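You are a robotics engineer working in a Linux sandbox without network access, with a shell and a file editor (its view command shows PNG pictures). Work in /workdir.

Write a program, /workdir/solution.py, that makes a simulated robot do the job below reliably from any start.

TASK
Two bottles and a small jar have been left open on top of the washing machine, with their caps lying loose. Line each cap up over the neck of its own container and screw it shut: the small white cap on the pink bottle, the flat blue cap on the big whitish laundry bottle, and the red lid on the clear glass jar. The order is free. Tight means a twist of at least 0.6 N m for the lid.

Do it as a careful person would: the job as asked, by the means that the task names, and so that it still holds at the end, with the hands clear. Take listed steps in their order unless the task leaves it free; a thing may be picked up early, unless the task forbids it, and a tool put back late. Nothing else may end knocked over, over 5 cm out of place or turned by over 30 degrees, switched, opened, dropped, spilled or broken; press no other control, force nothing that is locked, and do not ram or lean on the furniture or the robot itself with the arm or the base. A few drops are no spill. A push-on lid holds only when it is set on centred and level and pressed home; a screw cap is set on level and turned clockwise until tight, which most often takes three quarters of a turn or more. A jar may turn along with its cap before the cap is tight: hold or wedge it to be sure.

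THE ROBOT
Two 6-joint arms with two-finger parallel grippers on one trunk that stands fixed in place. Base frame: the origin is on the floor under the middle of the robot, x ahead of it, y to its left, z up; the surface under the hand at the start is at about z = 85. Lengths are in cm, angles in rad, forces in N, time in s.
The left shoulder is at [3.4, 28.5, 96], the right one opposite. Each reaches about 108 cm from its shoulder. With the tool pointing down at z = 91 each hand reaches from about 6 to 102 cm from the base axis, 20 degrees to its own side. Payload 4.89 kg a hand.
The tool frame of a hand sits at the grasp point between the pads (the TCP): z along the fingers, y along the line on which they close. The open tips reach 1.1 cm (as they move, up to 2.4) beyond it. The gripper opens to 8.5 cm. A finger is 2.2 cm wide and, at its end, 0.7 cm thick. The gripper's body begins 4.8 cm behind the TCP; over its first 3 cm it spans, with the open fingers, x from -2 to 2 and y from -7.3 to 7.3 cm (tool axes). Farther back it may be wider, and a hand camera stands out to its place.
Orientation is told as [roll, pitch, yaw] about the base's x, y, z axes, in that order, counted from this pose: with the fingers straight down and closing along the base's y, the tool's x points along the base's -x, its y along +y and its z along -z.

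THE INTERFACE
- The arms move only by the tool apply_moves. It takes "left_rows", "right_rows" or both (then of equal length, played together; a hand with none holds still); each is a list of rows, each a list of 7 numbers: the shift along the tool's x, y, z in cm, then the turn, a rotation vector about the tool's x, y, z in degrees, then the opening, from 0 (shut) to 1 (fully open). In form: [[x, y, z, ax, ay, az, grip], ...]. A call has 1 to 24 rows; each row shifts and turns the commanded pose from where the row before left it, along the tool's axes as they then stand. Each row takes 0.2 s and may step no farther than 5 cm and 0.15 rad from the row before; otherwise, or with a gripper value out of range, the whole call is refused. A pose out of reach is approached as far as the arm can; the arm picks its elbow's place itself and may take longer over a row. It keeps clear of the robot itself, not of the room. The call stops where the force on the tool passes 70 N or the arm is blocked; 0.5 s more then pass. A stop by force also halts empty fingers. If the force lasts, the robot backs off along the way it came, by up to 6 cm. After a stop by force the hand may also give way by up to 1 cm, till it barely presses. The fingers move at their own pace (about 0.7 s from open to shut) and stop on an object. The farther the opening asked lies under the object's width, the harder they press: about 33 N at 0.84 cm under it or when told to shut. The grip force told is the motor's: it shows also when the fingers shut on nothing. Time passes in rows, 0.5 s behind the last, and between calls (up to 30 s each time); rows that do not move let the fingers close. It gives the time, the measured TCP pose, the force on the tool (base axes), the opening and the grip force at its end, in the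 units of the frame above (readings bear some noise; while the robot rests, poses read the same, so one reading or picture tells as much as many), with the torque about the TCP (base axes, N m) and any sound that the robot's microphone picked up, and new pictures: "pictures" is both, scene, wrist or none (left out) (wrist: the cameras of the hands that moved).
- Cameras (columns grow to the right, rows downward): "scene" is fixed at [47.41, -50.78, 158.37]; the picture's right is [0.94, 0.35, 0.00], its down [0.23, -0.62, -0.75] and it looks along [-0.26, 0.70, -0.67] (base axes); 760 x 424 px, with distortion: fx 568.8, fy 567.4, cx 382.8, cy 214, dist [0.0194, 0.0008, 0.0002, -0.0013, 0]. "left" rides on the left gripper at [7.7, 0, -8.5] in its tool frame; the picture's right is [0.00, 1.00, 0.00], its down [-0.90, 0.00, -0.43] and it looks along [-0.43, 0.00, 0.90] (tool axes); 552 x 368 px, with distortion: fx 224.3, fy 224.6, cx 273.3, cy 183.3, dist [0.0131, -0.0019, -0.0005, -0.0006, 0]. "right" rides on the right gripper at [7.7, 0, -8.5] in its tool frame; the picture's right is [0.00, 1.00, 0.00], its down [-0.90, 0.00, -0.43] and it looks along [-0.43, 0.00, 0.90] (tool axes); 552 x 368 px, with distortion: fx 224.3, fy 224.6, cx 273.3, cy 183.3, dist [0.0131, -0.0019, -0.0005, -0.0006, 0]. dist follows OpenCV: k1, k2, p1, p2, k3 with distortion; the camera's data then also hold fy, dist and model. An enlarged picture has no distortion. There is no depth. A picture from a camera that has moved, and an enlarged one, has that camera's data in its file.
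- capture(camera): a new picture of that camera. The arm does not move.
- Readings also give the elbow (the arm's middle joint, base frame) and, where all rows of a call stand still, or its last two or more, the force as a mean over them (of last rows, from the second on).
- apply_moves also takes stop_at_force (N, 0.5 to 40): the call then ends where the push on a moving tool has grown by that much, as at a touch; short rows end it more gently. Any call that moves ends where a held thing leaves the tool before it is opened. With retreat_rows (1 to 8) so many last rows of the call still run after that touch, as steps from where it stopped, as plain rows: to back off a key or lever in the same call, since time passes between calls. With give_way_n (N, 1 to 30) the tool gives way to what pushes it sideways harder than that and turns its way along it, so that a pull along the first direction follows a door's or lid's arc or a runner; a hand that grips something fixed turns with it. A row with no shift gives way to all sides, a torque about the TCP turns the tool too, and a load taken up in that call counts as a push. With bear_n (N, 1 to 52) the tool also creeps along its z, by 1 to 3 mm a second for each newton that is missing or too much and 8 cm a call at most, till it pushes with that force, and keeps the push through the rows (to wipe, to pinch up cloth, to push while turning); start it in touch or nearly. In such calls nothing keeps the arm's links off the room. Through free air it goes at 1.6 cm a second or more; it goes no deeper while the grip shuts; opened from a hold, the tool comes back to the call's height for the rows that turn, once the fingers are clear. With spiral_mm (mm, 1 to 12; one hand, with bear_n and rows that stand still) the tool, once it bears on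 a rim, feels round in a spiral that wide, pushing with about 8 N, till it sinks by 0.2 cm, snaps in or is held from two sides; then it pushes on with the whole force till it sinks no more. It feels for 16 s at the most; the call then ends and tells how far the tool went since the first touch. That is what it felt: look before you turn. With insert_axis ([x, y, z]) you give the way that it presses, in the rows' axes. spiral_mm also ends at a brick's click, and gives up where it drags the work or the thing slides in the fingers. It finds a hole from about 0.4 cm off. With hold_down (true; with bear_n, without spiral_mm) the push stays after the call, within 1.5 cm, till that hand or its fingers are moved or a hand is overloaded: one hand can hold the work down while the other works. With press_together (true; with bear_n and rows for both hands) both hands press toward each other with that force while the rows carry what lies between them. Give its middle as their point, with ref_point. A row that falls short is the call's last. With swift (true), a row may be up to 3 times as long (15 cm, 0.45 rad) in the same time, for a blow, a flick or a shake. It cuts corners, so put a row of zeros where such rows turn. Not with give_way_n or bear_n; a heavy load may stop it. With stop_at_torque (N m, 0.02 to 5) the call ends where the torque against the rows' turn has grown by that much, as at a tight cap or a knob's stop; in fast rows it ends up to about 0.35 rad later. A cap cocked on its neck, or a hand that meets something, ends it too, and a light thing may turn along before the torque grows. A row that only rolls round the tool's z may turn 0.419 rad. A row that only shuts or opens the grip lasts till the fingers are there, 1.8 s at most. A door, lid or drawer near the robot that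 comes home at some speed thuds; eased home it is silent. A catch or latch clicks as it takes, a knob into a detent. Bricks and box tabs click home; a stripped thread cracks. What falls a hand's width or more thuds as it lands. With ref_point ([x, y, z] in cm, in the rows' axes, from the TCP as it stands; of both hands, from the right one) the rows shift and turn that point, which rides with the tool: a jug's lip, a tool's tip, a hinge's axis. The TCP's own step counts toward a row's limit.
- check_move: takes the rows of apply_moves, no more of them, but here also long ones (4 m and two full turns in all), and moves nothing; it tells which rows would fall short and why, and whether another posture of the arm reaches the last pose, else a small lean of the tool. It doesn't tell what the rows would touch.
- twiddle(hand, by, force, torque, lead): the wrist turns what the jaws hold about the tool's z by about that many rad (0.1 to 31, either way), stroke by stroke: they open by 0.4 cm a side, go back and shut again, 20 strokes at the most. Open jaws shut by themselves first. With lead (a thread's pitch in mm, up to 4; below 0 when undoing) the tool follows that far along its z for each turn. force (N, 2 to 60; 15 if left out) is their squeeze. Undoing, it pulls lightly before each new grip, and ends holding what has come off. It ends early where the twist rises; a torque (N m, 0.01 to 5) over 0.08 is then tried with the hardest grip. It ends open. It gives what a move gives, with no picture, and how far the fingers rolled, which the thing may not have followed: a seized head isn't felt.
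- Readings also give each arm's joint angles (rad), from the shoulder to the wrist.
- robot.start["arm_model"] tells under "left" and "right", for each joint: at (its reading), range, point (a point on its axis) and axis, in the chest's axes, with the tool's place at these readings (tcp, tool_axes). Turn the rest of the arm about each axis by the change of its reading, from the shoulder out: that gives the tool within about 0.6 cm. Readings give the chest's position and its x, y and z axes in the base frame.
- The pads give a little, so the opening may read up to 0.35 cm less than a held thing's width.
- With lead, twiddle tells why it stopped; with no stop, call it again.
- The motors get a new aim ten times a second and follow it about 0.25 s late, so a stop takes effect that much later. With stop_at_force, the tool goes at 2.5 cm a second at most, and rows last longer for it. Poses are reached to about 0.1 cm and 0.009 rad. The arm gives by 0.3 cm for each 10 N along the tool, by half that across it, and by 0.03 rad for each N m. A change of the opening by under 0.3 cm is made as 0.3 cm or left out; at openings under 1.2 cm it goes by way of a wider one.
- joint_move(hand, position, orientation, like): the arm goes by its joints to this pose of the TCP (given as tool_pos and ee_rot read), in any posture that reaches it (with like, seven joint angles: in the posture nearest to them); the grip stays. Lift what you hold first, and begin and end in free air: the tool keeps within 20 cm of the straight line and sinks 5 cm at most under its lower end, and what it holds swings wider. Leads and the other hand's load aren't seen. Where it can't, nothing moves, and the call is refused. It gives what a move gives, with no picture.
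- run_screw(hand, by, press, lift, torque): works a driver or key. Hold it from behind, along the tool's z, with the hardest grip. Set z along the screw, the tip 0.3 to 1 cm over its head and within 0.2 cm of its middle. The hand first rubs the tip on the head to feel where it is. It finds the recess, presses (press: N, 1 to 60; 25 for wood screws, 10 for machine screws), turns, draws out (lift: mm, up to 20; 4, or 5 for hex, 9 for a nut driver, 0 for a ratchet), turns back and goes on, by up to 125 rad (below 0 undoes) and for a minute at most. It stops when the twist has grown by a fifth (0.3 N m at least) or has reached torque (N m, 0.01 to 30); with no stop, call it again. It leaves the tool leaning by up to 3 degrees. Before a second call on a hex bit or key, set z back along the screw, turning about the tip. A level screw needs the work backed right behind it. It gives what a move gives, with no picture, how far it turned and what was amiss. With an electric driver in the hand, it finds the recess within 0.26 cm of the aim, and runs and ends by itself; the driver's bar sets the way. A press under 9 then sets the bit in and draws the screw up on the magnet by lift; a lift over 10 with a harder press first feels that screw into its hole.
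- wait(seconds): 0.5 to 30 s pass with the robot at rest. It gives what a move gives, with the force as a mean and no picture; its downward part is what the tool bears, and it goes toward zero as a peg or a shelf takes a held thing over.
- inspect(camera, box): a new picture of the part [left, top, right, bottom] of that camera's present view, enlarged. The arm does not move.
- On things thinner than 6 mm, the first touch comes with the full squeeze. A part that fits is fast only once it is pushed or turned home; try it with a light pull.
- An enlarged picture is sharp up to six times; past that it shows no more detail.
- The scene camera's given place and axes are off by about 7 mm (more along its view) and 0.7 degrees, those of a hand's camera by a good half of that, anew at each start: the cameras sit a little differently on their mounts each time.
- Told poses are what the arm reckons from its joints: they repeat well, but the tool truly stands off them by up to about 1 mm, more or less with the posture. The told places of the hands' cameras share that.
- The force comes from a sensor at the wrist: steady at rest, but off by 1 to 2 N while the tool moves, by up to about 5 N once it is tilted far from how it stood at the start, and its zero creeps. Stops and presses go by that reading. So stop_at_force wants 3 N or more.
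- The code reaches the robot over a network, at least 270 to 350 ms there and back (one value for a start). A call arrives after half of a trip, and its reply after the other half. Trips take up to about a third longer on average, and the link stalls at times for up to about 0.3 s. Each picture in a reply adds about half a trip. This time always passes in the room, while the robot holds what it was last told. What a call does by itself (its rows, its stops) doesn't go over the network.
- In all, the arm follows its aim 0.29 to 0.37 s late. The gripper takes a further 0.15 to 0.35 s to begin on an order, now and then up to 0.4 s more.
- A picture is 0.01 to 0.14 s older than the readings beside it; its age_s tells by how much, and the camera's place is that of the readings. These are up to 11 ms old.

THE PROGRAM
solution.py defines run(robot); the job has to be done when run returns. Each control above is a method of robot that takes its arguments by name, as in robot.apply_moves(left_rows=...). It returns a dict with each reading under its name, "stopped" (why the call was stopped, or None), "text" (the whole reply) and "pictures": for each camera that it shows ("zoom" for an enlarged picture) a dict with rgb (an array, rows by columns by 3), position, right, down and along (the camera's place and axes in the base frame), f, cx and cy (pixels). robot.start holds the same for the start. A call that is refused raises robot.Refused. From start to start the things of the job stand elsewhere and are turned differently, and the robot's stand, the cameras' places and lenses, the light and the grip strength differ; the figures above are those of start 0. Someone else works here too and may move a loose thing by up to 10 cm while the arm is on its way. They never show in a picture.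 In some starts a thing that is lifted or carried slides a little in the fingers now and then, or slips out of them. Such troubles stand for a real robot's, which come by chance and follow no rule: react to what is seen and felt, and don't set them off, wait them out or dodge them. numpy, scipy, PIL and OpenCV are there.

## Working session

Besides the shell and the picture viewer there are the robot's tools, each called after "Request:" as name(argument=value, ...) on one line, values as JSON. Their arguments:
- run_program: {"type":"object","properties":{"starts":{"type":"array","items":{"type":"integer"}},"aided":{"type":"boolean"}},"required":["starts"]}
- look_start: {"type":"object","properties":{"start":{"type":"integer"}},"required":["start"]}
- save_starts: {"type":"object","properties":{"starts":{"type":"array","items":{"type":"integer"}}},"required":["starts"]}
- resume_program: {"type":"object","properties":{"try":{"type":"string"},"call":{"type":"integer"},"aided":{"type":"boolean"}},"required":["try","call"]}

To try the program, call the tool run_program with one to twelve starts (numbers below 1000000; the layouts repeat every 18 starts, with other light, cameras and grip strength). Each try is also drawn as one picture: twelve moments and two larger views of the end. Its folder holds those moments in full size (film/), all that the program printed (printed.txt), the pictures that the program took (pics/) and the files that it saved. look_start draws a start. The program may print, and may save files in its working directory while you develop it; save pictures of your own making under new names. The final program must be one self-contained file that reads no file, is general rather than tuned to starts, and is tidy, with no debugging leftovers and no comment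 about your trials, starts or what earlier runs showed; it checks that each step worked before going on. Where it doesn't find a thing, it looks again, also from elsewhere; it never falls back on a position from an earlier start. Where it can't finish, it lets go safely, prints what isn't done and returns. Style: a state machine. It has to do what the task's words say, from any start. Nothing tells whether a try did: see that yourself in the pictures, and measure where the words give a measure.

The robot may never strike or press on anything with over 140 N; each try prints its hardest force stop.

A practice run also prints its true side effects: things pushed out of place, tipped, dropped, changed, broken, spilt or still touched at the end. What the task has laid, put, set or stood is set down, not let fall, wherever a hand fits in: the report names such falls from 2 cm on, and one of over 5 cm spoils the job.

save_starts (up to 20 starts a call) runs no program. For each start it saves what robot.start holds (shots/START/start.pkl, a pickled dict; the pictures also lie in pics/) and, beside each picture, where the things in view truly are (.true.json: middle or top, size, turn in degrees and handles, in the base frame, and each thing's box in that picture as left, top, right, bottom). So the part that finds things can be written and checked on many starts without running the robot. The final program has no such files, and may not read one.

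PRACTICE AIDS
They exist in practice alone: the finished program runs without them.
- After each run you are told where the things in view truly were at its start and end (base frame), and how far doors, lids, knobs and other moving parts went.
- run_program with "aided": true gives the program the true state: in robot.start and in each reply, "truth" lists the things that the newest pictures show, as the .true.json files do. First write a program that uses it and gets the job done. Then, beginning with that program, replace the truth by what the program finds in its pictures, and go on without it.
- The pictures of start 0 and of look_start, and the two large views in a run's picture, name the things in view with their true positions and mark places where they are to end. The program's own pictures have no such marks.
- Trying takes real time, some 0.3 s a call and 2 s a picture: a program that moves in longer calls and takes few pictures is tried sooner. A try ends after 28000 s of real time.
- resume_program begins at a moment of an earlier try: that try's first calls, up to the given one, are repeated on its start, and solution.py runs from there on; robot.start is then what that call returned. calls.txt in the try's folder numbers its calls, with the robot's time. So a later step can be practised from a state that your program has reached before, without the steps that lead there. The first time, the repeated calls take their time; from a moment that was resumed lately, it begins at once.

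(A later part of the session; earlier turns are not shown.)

```bash
cd /workdir/dev && wc -l *.py *.sh && cat build.sh both.sh && cat p1_geometry.py
```

```text
    64 base.py
    49 dbg.py
    88 fake.py
    27 m1.py
    20 m2.py
    16 m3.py
     7 m4.py
    11 mont.py
   300 p1_geometry.py
   336 p2_planning.py
   105 p3_driver.py
   255 p4_seeing.py
   380 p5_machine.py
    73 q1.py
    22 q2.py
    24 q3.py
    31 q4.py
    18 q5.py
    25 q6.py
    23 t1.py
    29 t2.py
    15 t3.py
    37 x1.py
    15 x2.py
    29 x3.py
     4 both.sh
     2 build.sh
  2005 total
#!/bin/bash
cd /workdir; cat dev/p1_geometry.py dev/p2_planning.py dev/p3_driver.py dev/p4_seeing.py dev/p5_machine.py "$@" > solution.py
#!/bin/bash
# usage: both.sh first last
cd /workdir; export OMP_NUM_THREADS=1 OPENBLAS_NUM_THREADS=1
python3 dev/fake.py $3 $(seq $1 2 $2) > v/o1.txt 2>&1 & python3 dev/fake.py $3 $(seq $(($1+1)) 2 $2) > v/o2.txt 2>&1; wait; cat v/o1.txt v/o2.txt | cut -c1-400
"""Screws three loose caps onto their containers on top of the washing machine.

For each container one hand holds it from the side while the other sets the cap
on from above and turns it until the wrist feels that it is tight.  A thing that
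stands too cramped for this is first moved aside, and is put back afterwards.
Everything is found in the hand cameras' pictures, and every move is checked
beforehand against a model of the arms, the room and the things on the top.

Lengths are in cm, forces in N, torques in N m; places are in the base frame.
"""
import functools
import heapq
import itertools
from dataclasses import dataclass, replace
from enum import Enum, auto

import cv2
import numpy as np
from scipy.optimize import least_squares
from scipy.spatial.distance import cdist
from scipy.spatial.transform import Rotation

# ------------------------------------------------------------------ the things

HANDS = ("left", "right")
OTHER = {"left": "right", "right": "left"}
OPEN = 8.5
UP = np.array([0.0, 0.0, 1.0])
TOP_Z = 85.0


@dataclass(frozen=True)
class Mark:
    """How a thing shows from above."""
    circles: tuple   # level circles on it as (radius, height), the plainest first
    least: tuple     # bounds of the Lab colour inside the first, counted from white
    most: tuple

    @property
    def height(self):
        return self.circles[0][1]

    @property
    def radii(self):
        return np.array([radius for radius, _ in self.circles])

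    def raised(self, rise):
        return replace(self, circles=tuple((radius, height + rise) for radius, height in self.circles))


@dataclass(frozen=True)
class Thing:
    """An upright round thing."""
    name: str
    outline: tuple            # a stack of (radius, height of the upper end)
    mark: Mark
    hold_height: float = 0.0  # where holding pads cross its axis
    hold_ahead: float = 0.0   # how far beyond the holding hand's TCP that is
    hold_dips: tuple = ()     # degrees by which holding fingers may point down

    @property
    def radius(self):
        return self.outline[0][0]

    @property
    def height(self):
        return self.outline[-1][1]


@dataclass(frozen=True)
class Job:
    container: Thing
    cap: Thing
    rim: float   # height of the neck's rim


PINK_BOTTLE = Thing(
    "pink bottle", ((2.7, 10.8), (2.2, 11.9), (1.6, 15.5)),
    Mark(((1.21, 14.8), (1.57, 13.15)), (-100, 0.5, -20), (-10, 40, 10)), 7.8, 0.8, (20, 30, 40))
LAUNDRY_BOTTLE = Thing(
    "laundry bottle", ((4.2, 13.5), (3.7, 14.6), (3.1, 15.9), (2.5, 17.0), (2.2, 20.5)),
    Mark(((1.81, 19.8), (2.17, 18.05)), (-100, -8, -18), (-10, 3, 8)), 11.2, -0.1, (10, 20, 30))
JAR = Thing(
    "jar", ((3.2, 3.9), (2.7, 6.6)),
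    Mark(((2.71, 4.65), (2.39, 4.65)), (-55, -9, -12), (15, 6, 12)), 2.1, 0.9, (24, 30, 41, 65, 90))
WHITE_CAP = Thing(
    "white cap", ((1.6, 1.6),),
    Mark(((1.55, 1.55), (1.6, 0.2)), (-45, -4, -14), (25, 6, 16)), 1.35, 1.6, (60, 75))
BLUE_CAP = Thing(
    "blue cap", ((2.2, 1.6),),
    Mark(((2.15, 1.5), (2.22, 0.12)), (-60, -30, -50), (15, -2, -5)), 1.35, 1.45, (60, 75))
RED_LID = Thing(
    "red lid", ((2.7, 1.3),),
    Mark(((2.67, 1.3), (2.73, 0.12)), (-60, 6, 2), (15, 50, 50)), 1.25, 1.4, (60, 75))
DOSING_CUP = Thing("dosing cup", ((3.1, 6.1),), Mark(((2.9, 6.0),), (-100, -30, -50), (-8, -1, -5)))

JOBS = (Job(LAUNDRY_BOTTLE, BLUE_CAP, 19.8), Job(PINK_BOTTLE, WHITE_CAP, 14.8), Job(JAR, RED_LID, 6.0))

# -------------------------------------------------------------------- geometry

FINGERS_DOWN = np.diag([-1.0, 1.0, -1.0])
CAMERA_PLACE = np.array([7.7, 0.0, -8.5])   # of a hand camera, in the tool frame


def turn(axis, degrees):
    return Rotation.from_euler(axis, degrees, degrees=True).as_matrix()


def attitude(azimuth, dip=90.0, camera_up=False):
    """Tool axes for fingers that point toward an azimuth and dip below the level."""
    axes = turn("z", azimuth) @ turn("y", dip - 90.0) @ FINGERS_DOWN
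    return axes @ np.diag([-1.0, -1.0, 1.0]) if camera_up else axes


def at_height(xy, height):
    return np.array([xy[0], xy[1], TOP_Z + height])


def unit(vector):
    return vector / np.linalg.norm(vector, axis=-1, keepdims=True)


def dot(a, b):
    return np.sum(a * b, axis=-1)


def ring(count):
    """Level unit vectors all round."""
    angles = np.arange(count) * 2 * np.pi / count
    return np.stack([np.cos(angles), np.sin(angles), np.zeros(count)], axis=-1)


def apart(a, b):
    return np.linalg.norm(a - b, axis=-1)


def tip_reach(width):
    """How far the finger tips reach beyond the TCP at this opening."""
    return np.sqrt(33.05 - (width / 2 - 0.55) ** 2) - 3.3


def hand_spheres(width):
    """The gripper with its camera as rows of x, y, z, radius in the tool frame."""
    half, tip = width / 2, tip_reach(width)
    knuckle = np.array([half + 0.85, tip - 4.4])
    heel = np.array([min(half + 2.7, 6.7), tip - 5.0])
    hinge = np.array([6.1 + 0.06 * width, -7.0 - 0.2 * width])
    rows = []
    for side in (-1, 1):
        for x in (-0.6, 0.6):
            rows.append((x, side * (half + 0.4), tip - 0.5, 0.55))
            rows += [(x, side * (half + 0.7), tip - back, 0.75) for back in (1.4, 2.4, 3.4)]
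            outer = [knuckle, *np.linspace(heel, hinge, 4)]
            rows += [(x, side * y, z, 0.85) for y, z in outer]
            inner = np.linspace(knuckle, (1.3, -7.9), 5)
            rows += [(2.1 * x, side * y, z, 0.75) for y, z in inner]
        rows += [(0, side * 1.0, -6.3, 1.7), (0, side * 2.5, -8.3, 2.0)]
        for y in (side * 0.8,):
            rows += [(-4.5, y, z, 1.15) for z in (-9.3, -11.2)]
            rows += [(x, y, z, 1.05) for x, z in ((7.3, -9.6), (8.4, -9.1), (7.9, -10.8), (9.0, -10.3))]
    rows += [(5.5, 0, -11.4, 1.1), (0, 0, -12.3, 3.9), (0, 0, -14.8, 3.9)]
    return np.array(rows)


class Arm:
    """Closed-form kinematics of one arm; the right one is the left one mirrored."""

    JOINTS = (0, 1, 3, 4, 5, 6)
    BULGES = np.array([(0, 0, -12.3, 3.9), (8.1, 0, -9.9, 2.6), (-4.2, 0, -10.2, 2.6),
                       (0, -6.3, -8.0, 1.6), (0, 6.3, -8.0, 1.6)])

    def __init__(self, hand, start):
        model = start["arm_model"][hand]
        point, axis = np.array(model["point"]), np.array(model["axis"])
        self.mirror = np.array([1.0, 1.0 if hand == "left" else -1.0, 1.0])
        self.base = (point[0] + start["chest position"]) * self.mirror
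        self.upper = np.linalg.norm(np.cross(point[3] - point[1], axis[1]))
        self.fore = np.linalg.norm(np.cross(point[4] - point[3], axis[1]))
        self.offset = abs(dot(point[5] - point[0], axis[1]))
        self.wrist = abs(dot(point[6] - point[5], axis[5]))
        self.tool = abs(dot(np.array(model["tcp"]) - point[5], axis[6]))
        limits = np.array(model["range"])[list(self.JOINTS)]
        self.low, self.high = limits[:, 0] + 0.08, limits[:, 1] - 0.08
        self.low[2], self.low[4], self.high[4] = 0.35, 0.3, np.pi - 0.3

    def allows(self, joints):
        """Whether the joints are in range and the gripper stays off its own forearm."""
        _, elbow_at, fore_end, *_ = self._chain(joints)
        position, axes = self.forward(joints)
        bulges = (position[..., None, :] + self.BULGES[:, :3] @ np.swapaxes(axes, -1, -2)) * self.mirror
        offsets, forearm = bulges - fore_end[..., None, :], unit(elbow_at - fore_end)[..., None, :]
        gaps = np.linalg.norm(offsets - np.maximum(dot(offsets, forearm), 0)[..., None] * forearm, axis=-1)
        unfolded = np.all(gaps - self.BULGES[:, 3] >= 6.0, axis=-1)
        return unfolded & np.all((joints >= self.low) & (joints <= self.high), axis=-1)

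    def inverse(self, position, axes):
        """Joint angles for tool poses; those out of reach break the joints' limits."""
        x_axis, z_axis = axes[..., 0] * self.mirror, axes[..., 2] * self.mirror
        centre = position * self.mirror - self.tool * z_axis - self.base
        x_axis, z_axis, centre = np.broadcast_arrays(x_axis, z_axis, centre)
        span = np.maximum(np.hypot(centre[..., 0], centre[..., 1]), self.offset)
        pan = -np.arctan2(centre[..., 1], centre[..., 0]) - np.arcsin(self.offset / span)
        out, across = self._plane(pan)
        link = unit(np.cross(z_axis, across) + 1e-12)
        pitch = np.arctan2(-link[..., 2], dot(link, out))
        reach = dot(centre - self.wrist * link, out)
        rise = (centre - self.wrist * link)[..., 2]
        cosine = (reach ** 2 + rise ** 2 - self.upper ** 2 - self.fore ** 2) / (2 * self.upper * self.fore)
        elbow = np.arccos(np.clip(cosine, -1, 1))
        lift = np.arctan2(reach, rise) - np.arctan2(self.fore * np.sin(elbow), self.upper + self.fore * np.cos(elbow))
        bend = (lift + elbow - pitch - self.low[3]) % (2 * np.pi) + self.low[3]
        swing = np.arccos(np.clip(-dot(z_axis, across), -1, 1))
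        roll = np.arctan2(dot(z_axis, np.cross(link, x_axis)), -dot(link, x_axis))
        return np.stack([pan, lift, elbow, bend, swing, roll], axis=-1)

    @staticmethod
    def _plane(pan):
        cos, sin, zero = np.cos(pan), np.sin(pan), np.zeros_like(pan)
        return np.stack([cos, -sin, zero], axis=-1), np.stack([sin, cos, zero], axis=-1)

    def _chain(self, joints):
        out, across = self._plane(joints[..., 0])
        lift, elbow, bend, swing, roll = (joints[..., i, None] for i in range(1, 6))
        elbow_at = self.base + self.upper * (out * np.sin(lift) + UP * np.cos(lift))
        fore_end = elbow_at + self.fore * (out * np.sin(lift + elbow) + UP * np.cos(lift + elbow))
        link = out * np.cos(lift + elbow - bend) - UP * np.sin(lift + elbow - bend)
        z_axis = -across * np.cos(swing) - np.cross(link, across) * np.sin(swing)
        x_axis = -link * np.cos(roll) + np.cross(z_axis, link) * np.sin(roll)
        centre = fore_end - self.offset * across + self.wrist * link
        return across, elbow_at, fore_end, link, centre, x_axis, z_axis

    def forward(self, joints):
        """The TCP's place and the tool's axes."""
        *_, centre, x_axis, z_axis = self._chain(joints)
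        x_axis, z_axis = x_axis * self.mirror, z_axis * self.mirror
        axes = np.stack([x_axis, np.cross(z_axis, x_axis), z_axis], axis=-1)
        return centre * self.mirror + self.tool * z_axis, axes

    def spheres(self, joints, width, load=()):
        """Centres and radii of spheres that cover the arm, the hand and its load."""
        across, elbow_at, fore_end, link, centre, _, z_axis = self._chain(joints)
        shoulder = np.broadcast_to(self.base, across.shape)
        tubes = (
            (shoulder - 13.8 * across + 0.25 * (elbow_at - shoulder), elbow_at - 13.8 * across, 5.5, 6),
            (elbow_at - 14.7 * across, elbow_at - 1.0 * across, 6.2, 3),
            (elbow_at - 0.7 * across, fore_end - 0.7 * across, 4.5, 10),
            (fore_end + 1.3 * across, fore_end - self.offset * across, 4.4, 5),
            (centre - (self.wrist + 2.0) * link, centre + 1.0 * link, 4.4, 5),
            (centre - 2.0 * z_axis, centre + 7.0 * z_axis, 4.3, 4),
        )
        centres = [np.linspace(a, b, n, axis=-2) * self.mirror for a, b, _, n in tubes]
        radii = [np.full(n, radius) for *_, radius, n in tubes]
        position, axes = self.forward(joints)
        hand = np.vstack([hand_spheres(width), *load])
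        centres.append(position[..., None, :] + hand[:, :3] @ np.swapaxes(axes, -1, -2))
        return np.concatenate(centres, axis=-2), np.concatenate(radii + [hand[:, 3]])


@dataclass
class Room:
    """The fixed surroundings, measured from the washer top's front right corner."""
    corner: np.ndarray

    SIZE = (54.5, 59.5)
    SHELF_FRONT, SHELF_UNDERSIDE = 33.8, 42.0
    BACK_WALL, LEFT_WALL = 55.5, 74.0   # up to the plug and to the towels
    MAST_RADIUS = 4.0

    def on_top(self, xy, border):
        inside = np.asarray(xy) - self.corner
        return np.all((inside >= border) & (inside <= np.array(self.SIZE) - border), axis=-1)

    def distance(self, points):
        """To the shelf, the walls and the robot's mast."""
        x, y, z = points[..., 0], points[..., 1], points[..., 2]
        shelf = box_distance(self.corner[0] + self.SHELF_FRONT - x, TOP_Z + self.SHELF_UNDERSIDE - z)
        walls = np.minimum(self.corner[0] + self.BACK_WALL - x, self.corner[1] + self.LEFT_WALL - y)
        return np.minimum(np.minimum(shelf, walls), np.hypot(x, y) - self.MAST_RADIUS)


def box_distance(a, b):
    """Signed distance to the quadrant where both a and b are below zero."""
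    return np.hypot(np.maximum(a, 0), np.maximum(b, 0)) + np.minimum(np.maximum(a, b), 0)


def thing_distance(points, thing, xy):
    radial = np.hypot(points[..., 0] - xy[0], points[..., 1] - xy[1])
    height = points[..., 2] - TOP_Z
    return np.min([box_distance(radial - radius, height - top) for radius, top in thing.outline], axis=0)


def gap_between(body, other):
    """Least gap between each of several sphere sets and one other set."""
    (centres, radii), (other_centres, other_radii) = body, other
    gaps = cdist(centres.reshape(-1, 3), other_centres) - other_radii
    return np.min(gaps.min(axis=1).reshape(centres.shape[:-1]) - radii, axis=-1)


def joined(*bodies):
    return np.vstack([centres for centres, _ in bodies]), np.hstack([radii for _, radii in bodies])
```

```bash
cd /workdir/dev && cat p2_planning.py
```

```text
# -------------------------------------------------------------------- planning

TABLE_OVERLAP = 0.5      # the spheres that cover a hand stand out from it by this much
WORK_MARGIN = 1.0        # least gap to other things at slow, checked poses
TRAVEL_MARGIN = 2.5
HAND_MARGIN = 0.25       # least gap between the two grippers at work
STAND_OFF = 8.0          # a holding hand closes in from this far back
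CARRY_HEIGHT = 0.4       # open containers are moved just clear of the top
HOVER = 3.0              # a hand waits this far above the place where it works on a cap
TIP_GAP = 0.25           # finger tips stay this far above a cap's lower edge
CAP_SEATED = 0.65        # a cap's top over the rim when it is set on
CAP_TIGHT = 0.38         # and when it is screwed down
FINGER_PLAY = 1.2        # the opening beyond a cap's width between strokes
PICK_PLAY = 2.0          # and when it is picked up
YAWS = np.arange(-180, 180, 7.5)
LEAST_STROKE = 45.0


@dataclass(frozen=True)
class Hold:
    """A way to hold a thing that stands on the top."""
    thing: Thing
    hand: str
    azimuth: float
    dip: float
    camera_up: bool

    def axes(self):
        return attitude(self.azimuth, self.dip, self.camera_up)

    @property
    def opening(self):
        return min(OPEN, 2 * self.thing.radius + 2.6)

    def position(self, xy, back=0.0):
        return at_height(xy, self.thing.hold_height) - (self.thing.hold_ahead + back) * self.axes[:, 2]


@dataclass
class Plan:
    """How a thing is held and where it is to stand; with a job, its cap is screwed on there."""
    hold: Hold
    spot: np.ndarray
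    job: Job = None
    stroke: tuple = ()   # the turning hand's yaw at the start and the end of a stroke

    @property
    def turner(self):
        return OTHER[self.hold.hand]


def grip_height(cap, top):
    """Height of the TCP that takes a cap whose top is at this height."""
    return top - cap.height + TIP_GAP + tip_reach(2 * cap.radius)


def turning_poses(job, xy, yaws):
    """The turning hand's lowest and highest place above a container, and its axes at each yaw."""
    height = grip_height(job.cap, job.rim + CAP_SEATED)
    positions = np.array([[at_height(xy, height - 0.3)], [at_height(xy, height + HOVER)]])
    return positions, np.array([attitude(yaw) for yaw in yaws])


@functools.lru_cache(maxsize=None)
def hand_gaps(job, dip, camera_up):
    """The gap between the two grippers for each yaw in YAWS, counted from the hold's azimuth."""
    hold = Hold(job.container, "", 0.0, dip, camera_up)
    holder, turner = hand_spheres(2 * job.container.radius), hand_spheres(2 * job.cap.radius + FINGER_PLAY)
    positions, axes = turning_poses(job, (0, 0), YAWS)
    return gap_between((positions[0] + turner[:, :3] @ np.swapaxes(axes, -1, -2), turner[:, 3]),
                       (hold.position((0, 0)) + holder[:, :3] @ hold.axes.T, holder[:, 3]))


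def longest_run(flags):
    """First and last index of the longest run of true values."""
    turns = np.flatnonzero(np.diff(np.concatenate([[0], flags, [0]]))).reshape(-1, 2)
    return max(turns - (0, 1), key=np.ptp, default=(0, 0))


@dataclass
class Planner:
    """Answers where the arms can go among the things on the top."""
    arms: dict
    room: Room
    places: dict
    failed: frozenset = frozenset()   # holds that did not work

    def supposing(self, thing, xy):
        return replace(self, places={**self.places, thing: xy})

    def clearance(self, body, skip=()):
        """Least gap of each sphere set to the room and the things; negative if it reaches into the top."""
        centres, radii = body
        gaps = np.where(centres[..., 2] - radii > TOP_Z - TABLE_OVERLAP, self.room.distance(centres), -10.0)
        low = centres[..., 2] < TOP_Z + 32.0
        points, low_gaps = centres[low], gaps[low]
        for thing, xy in self.places.items():
            if thing not in skip:
                low_gaps = np.minimum(low_gaps, thing_distance(points, thing, xy))
        gaps[low] = low_gaps
        return np.min(gaps - radii, axis=-1)

    def pose_clearance(self, hand, position, axes, width, skip=(), other=None):
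        """The clearance of tool poses; negative where the arm cannot take them."""
        arm = self.arms[hand]
        joints = arm.inverse(position, axes)
        reached = arm.allows(joints)
        gaps = np.full(reached.shape, -10.0)
        if reached.any():
            body = arm.spheres(joints[reached], width)
            gaps[reached] = self.clearance(body, skip)
            if other is not None:
                gaps[reached] = np.minimum(gaps[reached], gap_between(body, other))
        return gaps

    def body(self, hand, position, axes, width):
        arm = self.arms[hand]
        return arm.spheres(arm.inverse(position, axes), width)

    # ---- holding and moving things

    def hold_clearance(self, holds, stations):
        """Least gap of each hold (all of one hand on one thing) over stations of (xy, distance back)."""
        if not holds:
            return np.zeros(0)
        first = holds[0]
        axes = np.array([hold.axes for hold in holds])[:, None]
        crossings = np.array([at_height(xy, first.thing.hold_height) for xy, _ in stations])
        backs = np.array([[first.thing.hold_ahead + back] for _, back in stations])
        gaps = self.pose_clearance(first.hand, crossings - backs * axes[..., 2], axes, first.opening, [first.thing])
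        return gaps.min(axis=1)

    def holds(self, thing, hand):
        """The holds that can close in on a thing where it stands, and their clearances."""
        holds = [Hold(thing, hand, azimuth, dip, camera_up)
                 for azimuth in YAWS for dip in thing.hold_dips for camera_up in (False, True)[:1 + (dip < 90)]]
        gaps = self.hold_clearance(holds, [(self.places[thing], part * STAND_OFF) for part in (0.0, 0.5, 1.0)])
        usable = [gap >= WORK_MARGIN and hold not in self.failed for hold, gap in zip(holds, gaps)]
        return list(itertools.compress(holds, usable)), gaps[usable]

    def carry_clearance(self, holds, spot):
        """Least gap of each hold on the straight way to a spot and as it leaves there."""
        start = self.places[holds[0].thing]
        way = np.linspace(start, spot, int(apart(start, spot) / 3.5) + 2)[1:]
        return self.hold_clearance(holds, [(xy, 0.0) for xy in way] + [(spot, STAND_OFF / 2), (spot, STAND_OFF)])

    def elbow_room(self, thing, spots):
        """The gap from a thing at each spot to the nearest other thing."""
        gaps = [apart(spots, xy) - thing.radius - other.radius for other, xy in self.places.items() if other != thing]
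        return np.min([*gaps, np.full(spots.shape[:-1], 14.0)], axis=0)

    def free_way(self, thing, spots):
        """Whether a thing passes the others on its straight way to each spot."""
        gaps = self.elbow_room(thing, np.linspace(self.places[thing], spots, 16))
        return np.all(gaps >= np.minimum(WORK_MARGIN, gaps[0]), axis=0)

    def spots_near(self, thing, distances):
        """Spots at these distances that a thing can be moved to in a straight line."""
        spots = self.places[thing] + np.vstack([distance * ring(18)[:, :2] for distance in distances])
        return spots[self.room.on_top(spots, thing.radius + 3.0) & self.free_way(thing, spots)]

    def shift(self, thing, spots, wanted=lambda planner: True):
        """A plan to move a thing to the first of these spots that it can get to and where it is wanted."""
        usable = [(holds, gaps) for holds, gaps in (self.holds(thing, hand) for hand in HANDS) if holds]
        tried = 0
        for spot in spots if usable else ():
            rated = [(min(gap, carry, 3.0) + hold.dip / 200, hold) for holds, gaps in usable
                     for hold, gap, carry in zip(holds, gaps, self.carry_clearance(holds, spot)) if carry >= WORK_MARGIN]
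            if rated and wanted(self.supposing(thing, spot)):
                return Plan(max(rated, key=lambda item: item[0])[1], spot)
            tried += bool(rated)
            if tried > 40:
                break
        return None

    def shift_aside(self, thing, wanted):
        """A plan to move a thing to a roomy spot near the robot."""
        spots = self.spots_near(thing, (4.0, 7.0, 10.0, 14.0, 18.0, 23.0))
        marks = self.elbow_room(thing, spots) - 0.2 * apart(spots, self.places[thing]) - 0.3 * np.abs(spots[:, 0] - 46)
        return self.shift(thing, spots[np.argsort(-marks)], wanted)

    def make_room(self, job):
        """A plan that clears the way for a job: moves its cap, its container or a neighbour."""
        def cap_is_free(planner):
            return any(planner.pick_yaws(job.cap, hand, margin=2.0) for hand in HANDS)

        if job.cap in self.places and not cap_is_free(self):
            cramped, plan = job.cap, self.shift_aside(job.cap, cap_is_free)
        else:
            cramped, plan = job.container, self.shift_aside(job.container, lambda planner: planner.capping(job, ()))
        xy = self.places[cramped]
        for other in sorted(self.places, key=lambda other: apart(self.places[other], xy)):
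            distance = apart(self.places[other], xy)
            if not plan and other.hold_dips and 0 < distance < 22:
                plan = self.shift_aside(other, lambda planner: apart(planner.places[other], xy) > distance + 5)
        return plan

    # ---- turning caps

    def yaws_above(self, hand, xy):
        """The yaws that a hand above xy can take, in clockwise order."""
        arm = self.arms[hand]
        middle = -np.degrees(arm.inverse(at_height(xy, 15.0), attitude(0.0))[5]) * arm.mirror[1]
        return 7.5 * np.round(middle / 7.5) + np.arange(165.0, -166.0, -7.5)

    def pick_yaws(self, cap, hand, other=None, margin=WORK_MARGIN):
        """Yaws at which a hand can take a cap from the top, the best first."""
        xy = self.places[cap]
        yaws = self.yaws_above(hand, xy)
        positions = np.array([[at_height(xy, grip_height(cap, cap.height) + rise)] for rise in (0.0, HOVER)])
        axes = np.array([attitude(yaw) for yaw in yaws])
        gaps = self.pose_clearance(hand, positions, axes, 2 * cap.radius + PICK_PLAY, [cap], other).min(axis=0)
        order = np.argsort(-np.minimum(gaps, 4.0) + np.abs(yaws - np.median(yaws)) / 500)
        return [yaws[i] for i in order if gaps[i] >= margin]

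    def best_stroke(self, job, hold, yaws, gaps):
        """The best stroke beside a hold: its margin, a mark for its length, and its yaws."""
        between = np.interp(yaws - hold.azimuth, YAWS, hand_gaps(job, hold.dip, hold.camera_up), period=360)
        for margin in (2.5, 1.7, WORK_MARGIN):
            first, last = longest_run((gaps >= margin) & (between >= HAND_MARGIN * margin / WORK_MARGIN))
            if yaws[first] - yaws[last] >= LEAST_STROKE:
                return margin, min(yaws[first] - yaws[last], 150.0) / 150.0, (yaws[first], yaws[last])
        return None

    def capping(self, job, distances=(3.0, 5.5, 8.0, 11.0, 14.0, 18.0)):
        """The best plan to shut a container; the holding hand moves it only where that gains room."""
        thing, rated = job.container, []
        spots = [self.places[thing], *(self.spots_near(thing, distances) if distances else ())]
        for hand in HANDS:
            if job.cap in self.places and not self.pick_yaws(job.cap, OTHER[hand]):
                continue
            holds, gaps = self.holds(thing, hand)
            beside = [hand_gaps(job, hold.dip, hold.camera_up).max() >= HAND_MARGIN for hold in holds]
            holds, gaps = list(itertools.compress(holds, beside)), gaps[beside]
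            for spot in spots if holds else ():
                yaws = self.yaws_above(OTHER[hand], spot)
                turning = self.pose_clearance(OTHER[hand], *turning_poses(job, spot, yaws),
                                              2 * job.cap.radius + FINGER_PLAY, [thing]).min(axis=0)
                if np.sum(turning >= WORK_MARGIN) * 7.5 <= LEAST_STROKE:
                    continue
                moved = apart(spot, spots[0])
                for hold, gap in zip(holds, np.minimum(gaps, self.carry_clearance(holds, spot))):
                    stroke = gap >= WORK_MARGIN and self.best_stroke(job, hold, yaws, turning)
                    if stroke:
                        mark = min(gap, stroke[0]) + 0.6 * stroke[1] - 0.03 * moved - 0.6 * (moved > 0)
                        rated.append((mark, Plan(hold, spot, job, stroke[2])))
        rated.sort(key=lambda item: -item[0])
        best = rated[:30] + rated[30::len(rated) // 40 + 1]
        return next((plan for _, plan in best if self.arms_fit(plan)), None)

    def arms_fit(self, plan):
        """Whether the turning arm passes the holding arm, at the container and at the loose cap."""
        hold, job = plan.hold, plan.job
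        holder = self.body(hold.hand, hold.position(plan.spot), hold.axes, 2 * job.container.radius)
        poses = turning_poses(job, plan.spot, np.linspace(*plan.stroke, 7))
        centres, radii = self.body(plan.turner, *poses, 2 * job.cap.radius + FINGER_PLAY)
        links = radii > 4.0
        gap = min(gap_between((centres[..., links, :], radii[links]), holder).min(),
                  gap_between((centres, radii), (holder[0][links], holder[1][links])).min())
        moved = self.supposing(job.container, plan.spot)
        return gap >= 1.5 and (job.cap not in self.places or bool(moved.pick_yaws(job.cap, plan.turner, holder)))

    # ---- looking

    def viewpoints(self, hand, joints, thing, mark, other):
        """Tool poses from which a hand's camera has a free view of a thing, the best first."""
        arm, target = self.arms[hand], at_height(self.places[thing], mark.height)
        choices = np.array(list(itertools.product(range(-180, 180, 30), (90, 65), (18, 24, 32, 40))), float)
        axes = np.array([attitude(azimuth, dip) for azimuth, dip, _ in choices])
        eyes = target - choices[:, 2:] * (axes @ (-0.26, 0.0, 0.97))
        positions = eyes - axes @ CAMERA_PLACE
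        lines = np.linspace(eyes[:, None], target + mark.radii[0] * ring(4), 30, axis=1)[:, 4:].reshape(len(eyes), -1, 3)
        sight = lines, np.zeros(lines.shape[1])
        free = ((self.pose_clearance(hand, positions, axes, OPEN, other=other) >= TRAVEL_MARGIN + 1.0)
                & (np.minimum(self.clearance(sight, [thing]), gap_between(sight, other)) >= 0.4))
        costs = choices[:, 2] - 0.3 * choices[:, 1] + 4.0 * apart(arm.inverse(positions, axes), joints)
        return [(positions[i], axes[i]) for i in np.argsort(costs) if free[i]]

    # ---- travel

    def route(self, hand, start, goal, width, load, other):
        """Joint angles to pass through from start to goal, or None."""
        arm = self.arms[hand]

        def gaps(joints):
            body = arm.spheres(joints, width, load)
            above_top = np.min(body[0][..., 2] - body[1], axis=-1) - TOP_Z
            return np.min([self.clearance(body), gap_between(body, other), above_top + 1.0], axis=0)

        ends = np.array([start, goal])
        end_places, end_gaps = arm.forward(ends)[0], gaps(ends)

        def free(joints):
            from_ends = apart(arm.forward(joints)[0][:, None], end_places)
            return gaps(joints) >= np.minimum(TRAVEL_MARGIN, np.min(end_gaps - 0.3 + 0.12 * from_ends, axis=1))

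        vias = self.via_points(arm, ends)
        nodes = np.vstack([ends, vias[free(vias)]])
        places = arm.forward(nodes)[0]
        costs = cdist(places, places) + 8.0 * cdist(nodes, nodes) + 6.0
        queue, came_from = [(costs[0, 1], 0.0, 0, 0)], {}
        for _ in range(2500):
            if not queue:
                break
            _, cost, node, parent = heapq.heappop(queue)
            if node in came_from:
                continue
            if not free(np.linspace(nodes[parent], nodes[node], int(costs[parent, node] / 1.5))).all():
                continue
            came_from[node] = parent
            if node == 1:
                path = [1]
                while path[-1] != 0:
                    path.append(came_from[path[-1]])
                return nodes[path[::-1]]
            for after in set(range(len(nodes))) - set(came_from):
                total = cost + costs[node, after]
                heapq.heappush(queue, (total + 1.3 * costs[after, 1] * (after != 1), total, after, node))
        return None

    @staticmethod
    def via_points(arm, ends):
        """Joint angles above and behind both ends of a route, and over the front of the top."""
        places, axes = arm.forward(ends)
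        grid = np.array(list(itertools.product((26, 38, 50), range(-40, 50, 14), (97, 112, 126))), float)
        vias = [arm.inverse(grid, axes[0]), arm.inverse(grid, axes[1])]
        for place, own in zip(places, axes):
            near = np.array([place + rise * UP - back * own[:, 2] + shift
                             for rise in (0, 6, 14, 22) for back in (0, 8)
                             for shift in ((0, 0, 0), (-9, 0, 0), (0, 9, 0), (0, -9, 0))])
            vias += [arm.inverse(near, axes[0]), arm.inverse(near, axes[1])]
        vias = np.vstack(vias)
        return vias[arm.allows(vias)]
```

```bash
cd /workdir/dev && cat p3_driver.py p4_seeing.py
```

```text
# ---------------------------------------------------------------------- moving

class Trouble(Exception):
    """A step did not work out."""


class Driver:
    """Turns tool poses into the robot's rows and keeps its latest readings."""

    def __init__(self, robot):
        self.robot = robot
        self.reading = robot.start
        self.arms = {hand: Arm(hand, robot.start) for hand in HANDS}
        self.opening = {hand: OPEN for hand in HANDS}

    def position(self, hand):
        return np.array(self.reading[f"{hand}_tool_pos"])

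    def axes(self, hand):
        return Rotation.from_euler("xyz", self.reading[f"{hand}_ee_rot"]).as_matrix() @ FINGERS_DOWN

    def joints(self, hand):
        return self.arms[hand].inverse(self.position(hand), self.axes(hand))

    def width(self, hand):
        return self.reading[f"{hand}_grip_width"]

    def twist(self, hand):
        """The torque with which the work resists a clockwise turn."""
        return self.reading[f"{hand}_torque"][2]

    def body(self, hand):
        return self.arms[hand].spheres(self.joints(hand), self.width(hand))

    def holds(self, hand, thing):
        return self.opening[hand] == 0 and abs(self.width(hand) + 0.15 - 2 * thing.radius) < 0.55

    def send(self, hand, rows, **options):
        """Plays rows of shift and turn; tells why they were stopped, if they were."""
        grip = self.opening[hand] / OPEN
        rows = [[*map(float, row), grip] for row in rows]
        for first in range(0, len(rows), 24):
            self.reading = self.robot.apply_moves(**{f"{hand}_rows": rows[first:first + 24]}, **options)
            if self.reading["stopped"]:
                return self.reading["stopped"]
        return None

    def follow(self, hand, positions, attitudes, **options):
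        position, axes, rows = self.position(hand), self.axes(hand), []
        for next_position, next_axes in zip(positions, attitudes):
            spin = Rotation.from_matrix(axes.T @ next_axes).as_rotvec(degrees=True)
            rows.append([*axes.T @ (next_position - position), *spin])
            position, axes = next_position, next_axes
        return self.send(hand, rows, **options)

    def line(self, hand, position, axes, step=2.0, **options):
        """A straight move in steps of at most this length."""
        start, start_axes = self.position(hand), self.axes(hand)
        spin = Rotation.from_matrix(start_axes.T @ axes).as_rotvec()
        count = int(max(apart(position, start) / step, np.linalg.norm(spin) / 0.12)) + 1
        parts = np.arange(1, count + 1)[:, None] / count
        attitudes = start_axes @ Rotation.from_rotvec(parts * spin).as_matrix()
        return self.follow(hand, start + parts * (position - start), attitudes, **options)

    def miss(self, hand, position, axes):
        """How far a hand is from a pose, a radian counting as 12 cm."""
        return max(apart(self.position(hand), position), 12 * Rotation.from_matrix(self.axes(hand).T @ axes).magnitude())

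    def check_arrival(self, hand, position, axes, stopped):
        if stopped or self.miss(hand, position, axes) > 0.9:
            raise Trouble(f"the {hand} hand did not get to its place ({stopped or 'it fell short'})")

    def move(self, hand, position, axes, **options):
        """A straight move that has to arrive."""
        self.check_arrival(hand, position, axes, self.line(hand, position, axes, **options))

    def settle(self, hand, position, axes):
        """A short move, made good until it ends within a fraction of a millimetre."""
        for _ in range(2):
            if self.miss(hand, position, axes) > 0.07:
                self.move(hand, position, axes, step=1.0)

    def along(self, hand, route):
        """Follows a route of joint angles, pausing at its corners."""
        arm, fine = self.arms[hand], np.linspace(0, 1, 200)
        for start, end in zip(route, route[1:]):
            positions, attitudes = arm.forward(start + fine[:, None] * (end - start))
            spins = Rotation.from_matrix(np.swapaxes(attitudes[:-1], 1, 2) @ attitudes[1:]).magnitude()
            effort = np.cumsum(np.maximum(apart(positions[1:], positions[:-1]) / 3.0, spins / 0.13) + 1e-9)
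            count = int(effort[-1]) + 1
            parts = np.interp(np.arange(1, count + 1) / count, effort / effort[-1], fine[1:])
            positions, attitudes = arm.forward(start + parts[:, None] * (end - start))
            self.check_arrival(hand, positions[-1], attitudes[-1], self.follow(hand, positions, attitudes))

    def grip(self, hand, opening):
        if opening != self.opening[hand]:
            self.opening[hand] = opening
            self.send(hand, [np.zeros(6)])

    def clasp(self, hand, thing):
        self.grip(hand, 0.0)
        if not self.holds(hand, thing):
            raise Trouble(f"the {hand} hand closed to {self.width(hand)} cm, not on the {thing.name}")


# ---------------------------------------------------------------------- seeing

CELL = 0.25
GRID = np.stack(np.meshgrid(np.arange(14.0, 92.0, CELL), np.arange(-44.0, 58.0, CELL), indexing="ij"), axis=-1)
CLEAR_PART = 0.575   # the upper part of a hand's picture, which its fingers leave free


class Camera:
    """A pinhole camera, and its pose once the error of its mount is allowed for."""

    def __init__(self, picture):
        self.focal = np.array([picture["f"], picture.get("fy", picture["f"])])
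        self.centre = np.array([picture["cx"], picture["cy"]])
        self.size = np.array(picture["rgb"].shape[1::-1])
        self.told_position = np.array(picture["position"], float)
        self.told_axes = np.array([picture["right"], picture["down"], picture["along"]], float).T
        self.correct(np.zeros(6))

    def correct(self, error):
        self.position = self.told_position + self.told_axes @ error[:3]
        self.axes = self.told_axes @ Rotation.from_rotvec(error[3:]).as_matrix()

    def project(self, points):
        local = (points - self.position) @ self.axes
        return local[..., :2] / np.maximum(local[..., 2:], 1e-3) * self.focal + self.centre

    def cast(self, rays, height):
        """Where rays, given in the camera's axes, meet the level at this height."""
        rays = rays @ self.axes.T
        return self.position[:2] + rays[..., :2] * (TOP_Z + height - self.position[2]) / rays[..., 2:]


@dataclass
class Sighting:
    """A thing's first circle, as one picture shows it."""
    hand: str
    camera: Camera
    mark: Mark
    ray: np.ndarray    # from the camera to the circle's middle, in the camera's axes
    scale: float       # its size against the size expected
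    cover: float       # the part of it that shows

    @property
    def xy(self):
        return self.camera.cast(self.ray, self.mark.height)


class View(Camera):
    """A hand camera's picture with its edges."""

    def __init__(self, hand, picture, error):
        super().__init__(picture)
        self.correct(error)
        self.hand = hand
        rgb = picture["rgb"]
        if "dist" in picture:
            matrix = np.array([[self.focal[0], 0, self.centre[0]], [0, self.focal[1], self.centre[1]], [0, 0, 1]])
            maps = cv2.initUndistortRectifyMap(
                matrix, np.array(picture["dist"], float), None, matrix, rgb.shape[1::-1], cv2.CV_32FC1)
            rgb = cv2.remap(rgb, *maps, cv2.INTER_CUBIC, borderMode=cv2.BORDER_REPLICATE)
        self.lab = cv2.GaussianBlur(cv2.cvtColor(rgb.astype(np.float32) / 255, cv2.COLOR_RGB2Lab), (0, 0), 1.0)
        colours = self.lab.reshape(-1, 3)
        self.white = np.median(colours[colours[:, 0] >= np.median(colours[:, 0])], axis=0)
        self.edge_ends, self.edge_weights = self._edges()

    def _edges(self):
        """Bits of edge one pixel long: the rays to both ends, and how far each stands out of the grain."""
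        tensor = np.sum((cv2.Scharr(self.lab, -1, 1, 0) + 1j * cv2.Scharr(self.lab, -1, 0, 1)) ** 2, axis=-1)
        slope = np.sqrt(np.abs(tensor)).astype(np.float32) / 32
        normals = np.dstack([np.cos(np.angle(tensor) / 2), np.sin(np.angle(tensor) / 2)]).astype(np.float32)
        pixels = np.dstack(np.indices(slope.shape, dtype=np.float32)[::-1])
        before, after = (cv2.remap(slope, pixels + side * normals, None, cv2.INTER_LINEAR) for side in (-1, 1))
        grain = max(np.median(slope), 0.08)
        crest = (slope >= before) & (slope > after) & (slope > 2.5 * grain)
        crest[:2] = crest[-2:] = crest[:, :2] = crest[:, -2:] = False
        slope, before, after, normals = slope[crest], before[crest], after[crest], normals[crest]
        middles = pixels[crest] + normals * (0.5 * (before - after) / (before - 2 * slope + after))[:, None]
        halves = normals[:, ::-1] * (-0.5, 0.5)
        ends = (np.array([middles - halves, middles + halves]) - self.centre) / self.focal
        return np.pad(ends, ((0, 0), (0, 0), (0, 1)), constant_values=1.0), np.clip((slope / grain - 2) / 3, 0, 1)

    def edges_on(self, mark):
        """The edges laid on each circle's level: places, outward normals, shares of the circle, its number.

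        Edges may face either way on the first circle.  Of the others only the near half counts.
        """
        steep = unit(self.edge_ends[0] @ self.axes.T)[:, 2] < -0.3
        parts = []
        for number, (radius, height) in enumerate(mark.circles):
            first, second = self.cast(self.edge_ends[:, steep], height)
            shares = self.edge_weights[steep] * apart(first, second) / (2 * np.pi * radius)
            normals = unit(second - first)[:, ::-1] * (-1, 1)
            normals *= np.sign(dot(normals, self.position[:2] - first))[:, None]
            for side in (1,) if number else (1, -1):
                parts.append(((first + second) / 2, side * normals, shares, np.full(len(shares), number)))
        return [np.concatenate(part) for part in zip(*parts)]

    @staticmethod
    def votes(mark, edges, first_cell, cell, shape):
        """For each cell, the share of the circles whose edges point to it as their middle."""
        places, normals, shares, numbers = edges
        cells = (places - mark.radii[numbers, None] * normals - first_cell) / cell + 0.5
        return np.histogram2d(*cells.T, shape, [(0, shape[0]), (0, shape[1])], weights=shares)[0]

    def colours(self, points):
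        """Lab colours, counted from white, at a 2-D array of points; NaN outside the picture."""
        pixels = self.project(points).astype(np.float32)
        return cv2.remap(self.lab, pixels, None, cv2.INTER_LINEAR, borderValue=(np.nan,) * 3) - self.white

    def level_colours(self, height):
        return self.colours(np.dstack([GRID, np.full(GRID.shape[:2], TOP_Z + height)]))

    def likeness(self, mark):
        """How much each cell of GRID looks like the middle of this mark."""
        votes = self.votes(mark, self.edges_on(mark), GRID[0, 0], CELL, GRID.shape[:2])
        circles = 2 * np.pi * (cv2.GaussianBlur(votes, (0, 0), 1.0) - cv2.GaussianBlur(votes, (0, 0), 4.0))
        colours = self.level_colours(mark.height)
        tinted = np.all((colours > mark.least) & (colours < mark.most), axis=-1)
        likeness = np.maximum(circles, 0) * cv2.blur(tinted.astype(float), (5, 5))
        return cv2.GaussianBlur(cv2.dilate(likeness, np.ones((3, 3))), (0, 0), 1.2)

    def fit(self, mark, guess, reach):
        """The best fit of the mark's circles to the edges, with their middle within reach of a guess."""
        edges = self.edges_on(mark)
        near = apart(edges[0], guess) < mark.radii.max() + 1.5 * reach
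        edges = [part[near] for part in edges]
        offsets = np.arange(-reach, reach, 0.05)
        grid = guess + np.stack(np.meshgrid(offsets, offsets, indexing="ij"), axis=-1)
        votes = cv2.GaussianBlur(self.votes(mark, edges, grid[0, 0], 0.05, grid.shape[:2]), (0, 0), 2.0)
        fits = [self._refine(mark, edges, middle) for middle in itertools.islice(peaks(votes, grid, 0.35), 5)]
        return max(fits, key=lambda fit: fit[0])[1]

    def _refine(self, mark, edges, middle):
        """Draws the circles to the edges near them; gives a merit and the sighting."""
        places, normals, shares, numbers = edges
        radii, scale = mark.radii[numbers], 1.0
        for tolerance in (0.2, 0.15, 0.1, 0.08, 0.06, 0.06):
            outward = unit(places - middle)
            misses = apart(places, middle) - scale * radii
            weights = shares * (dot(outward, normals) > 0.94) * np.maximum(1 - (misses / tolerance) ** 2, 0) ** 2
            terms = np.column_stack([outward, radii])
            stiffness = terms.T @ (terms * weights[:, None]) + 0.005 * np.eye(3)
            step = np.linalg.solve(stiffness, terms.T @ (weights * misses))
            middle, scale = middle + step[:2], scale + step[2]
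        angles = np.arctan2(outward[:, 1], outward[:, 0])
        sectors = np.histogram2d(numbers, angles, (len(mark.circles), 36), [(0, len(mark.circles)), (-np.pi, np.pi)],
                                 weights=shares * (weights > 0))[0]
        covers = np.minimum(1.3 * 36 * sectors, 1).mean(axis=1)
        clutter = shares[(numbers == 0) & (misses < -0.2 * radii)].sum() / 2
        ray = (at_height(middle, mark.height) - self.position) @ self.axes
        merit = covers[0] + 0.6 * covers[1:].sum() - 0.3 * min(clutter, 1.0) - 2 * abs(scale - 1)
        return merit, Sighting(self.hand, self, mark, ray, scale, covers[0])

    def find(self, mark, guess, reach):
        """A sighting of the whole mark near a guess, or None."""
        sighting = self.fit(mark, guess, reach)
        inside = at_height(sighting.xy, mark.height) + 0.55 * mark.radii[0] * ring(16)
        colour = np.median(self.colours(inside[None])[0], axis=0)
        tinted = np.all((colour > mark.least) & (colour < mark.most))
        return sighting if tinted and sighting.cover > 0.55 and abs(sighting.scale - 1) < 0.08 else None


def peaks(values, grid, spacing, least=-1.0):
    """The places of a map's peaks, the highest first."""
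    values = values.copy()
    while values.max() > least:
        place = grid[np.unravel_index(values.argmax(), values.shape)]
        values[apart(grid, place) < spacing] = least
        yield place


def likely_places(views, mark):
    """The two places that look most like this mark in all the views together."""
    return list(itertools.islice(peaks(sum(view.likeness(mark) for view in views), GRID, 3.0, 0.12), 2))


def find_room(views):
    """Finds the washer's top as a rectangle of known size with darker ground all round it."""
    steps = np.zeros((2, *GRID.shape[:2]))
    for view in views:
        lightness = view.level_colours(0.0)[..., 0]
        for axis in (0, 1):
            rise = np.roll(lightness, -2, axis) - np.roll(lightness, 2, axis)
            steps[axis] += np.nan_to_num(np.tanh(rise / 10))
    depth, width = np.round(np.array(Room.SIZE) / CELL).astype(int)
    along_y, along_x = np.cumsum(steps[0], axis=1), np.cumsum(steps[1], axis=0)
    ends, sides = along_y[:, width:] - along_y[:, :-width], along_x[depth:] - along_x[:-depth]
    match = ends[:-depth] - ends[depth:] + sides[:, :-width] - sides[:, width:]
    return Room(GRID[np.unravel_index(match.argmax(), match.shape)])


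class Eyes:
    """The two hand cameras."""

    def __init__(self, driver):
        self.driver = driver
        self.errors = {hand: np.zeros(6) for hand in HANDS}
        self.cameras = {hand: Camera(driver.reading["pictures"][hand]) for hand in HANDS}
        self.mounts = {}
        for hand, camera in self.cameras.items():
            axes = driver.axes(hand)
            self.mounts[hand] = (camera.position - driver.position(hand)) @ axes, axes.T @ camera.axes

    def camera(self, hand):
        """A hand's camera where it stands now."""
        camera, (position, axes) = self.cameras[hand], self.mounts[hand]
        camera.told_position = self.driver.position(hand) + self.driver.axes(hand) @ position
        camera.told_axes = self.driver.axes(hand) @ axes
        camera.correct(self.errors[hand])
        return camera

    def faces(self, hand, point, farthest):
        """Whether a point is well inside the picture and is seen from above."""
        camera = self.camera(hand)
        across, down = camera.project(point) / camera.size
        distance = apart(point, camera.position)
        in_picture = 0.07 < across < 0.93 and 0.05 < down < (0.75 if abs(across - 0.5) < 0.1 else CLEAR_PART)
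        return in_picture and distance < farthest and camera.position[2] - point[2] > 0.55 * distance

    def overview(self, hand):
        picture = self.driver.robot.capture(camera=hand)["pictures"][hand]
        clear = picture["rgb"][:int(CLEAR_PART * len(picture["rgb"]))]
        return View(hand, {**picture, "rgb": clear}, self.errors[hand])

    def close_up(self, hand, point, span=4.5):
        """An enlarged view of what lies within span of a point."""
        camera = self.camera(hand)
        depth = max(dot(point - camera.position, camera.axes[:, 2]), 1.0)
        half = np.clip(camera.focal[0] * span / depth, 31, camera.size[1] / 2)
        middle = np.clip(camera.project(point), half, camera.size - half)
        box = [int(edge) for edge in (*(middle - half), *(middle + half))]
        return View(hand, self.driver.robot.inspect(camera=hand, box=box)["pictures"]["zoom"], self.errors[hand])

    def find(self, hand, mark, guess, reach=1.5):
        return self.close_up(hand, at_height(guess, mark.height)).find(mark, guess, reach)

    def calibrate(self, groups):
        """Sets the mounts' errors so that the sightings in each group, all of one thing, agree."""
        def misses(errors):
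            rows = [errors / np.tile([0.3, 0.3, 0.3, 0.005, 0.005, 0.005], 2)]
            self.errors = dict(zip(HANDS, errors.reshape(2, 6)))
            for group in groups:
                for sighting in group:
                    sighting.camera.correct(self.errors[sighting.hand])
                places = np.array([sighting.xy for sighting in group])
                rows.append((places - places.mean(axis=0)).ravel() / 0.04)
                for sighting, xy in zip(group, places):
                    distance = apart(at_height(xy, sighting.mark.height), sighting.camera.position)
                    scale = sighting.scale * distance / np.linalg.norm(sighting.ray)
                    rows.append([(scale - 1) * sighting.mark.radii[0] / 0.03])
            return np.concatenate(rows)

        misses(least_squares(misses, np.zeros(12), loss="soft_l1", x_scale="jac").x)
```

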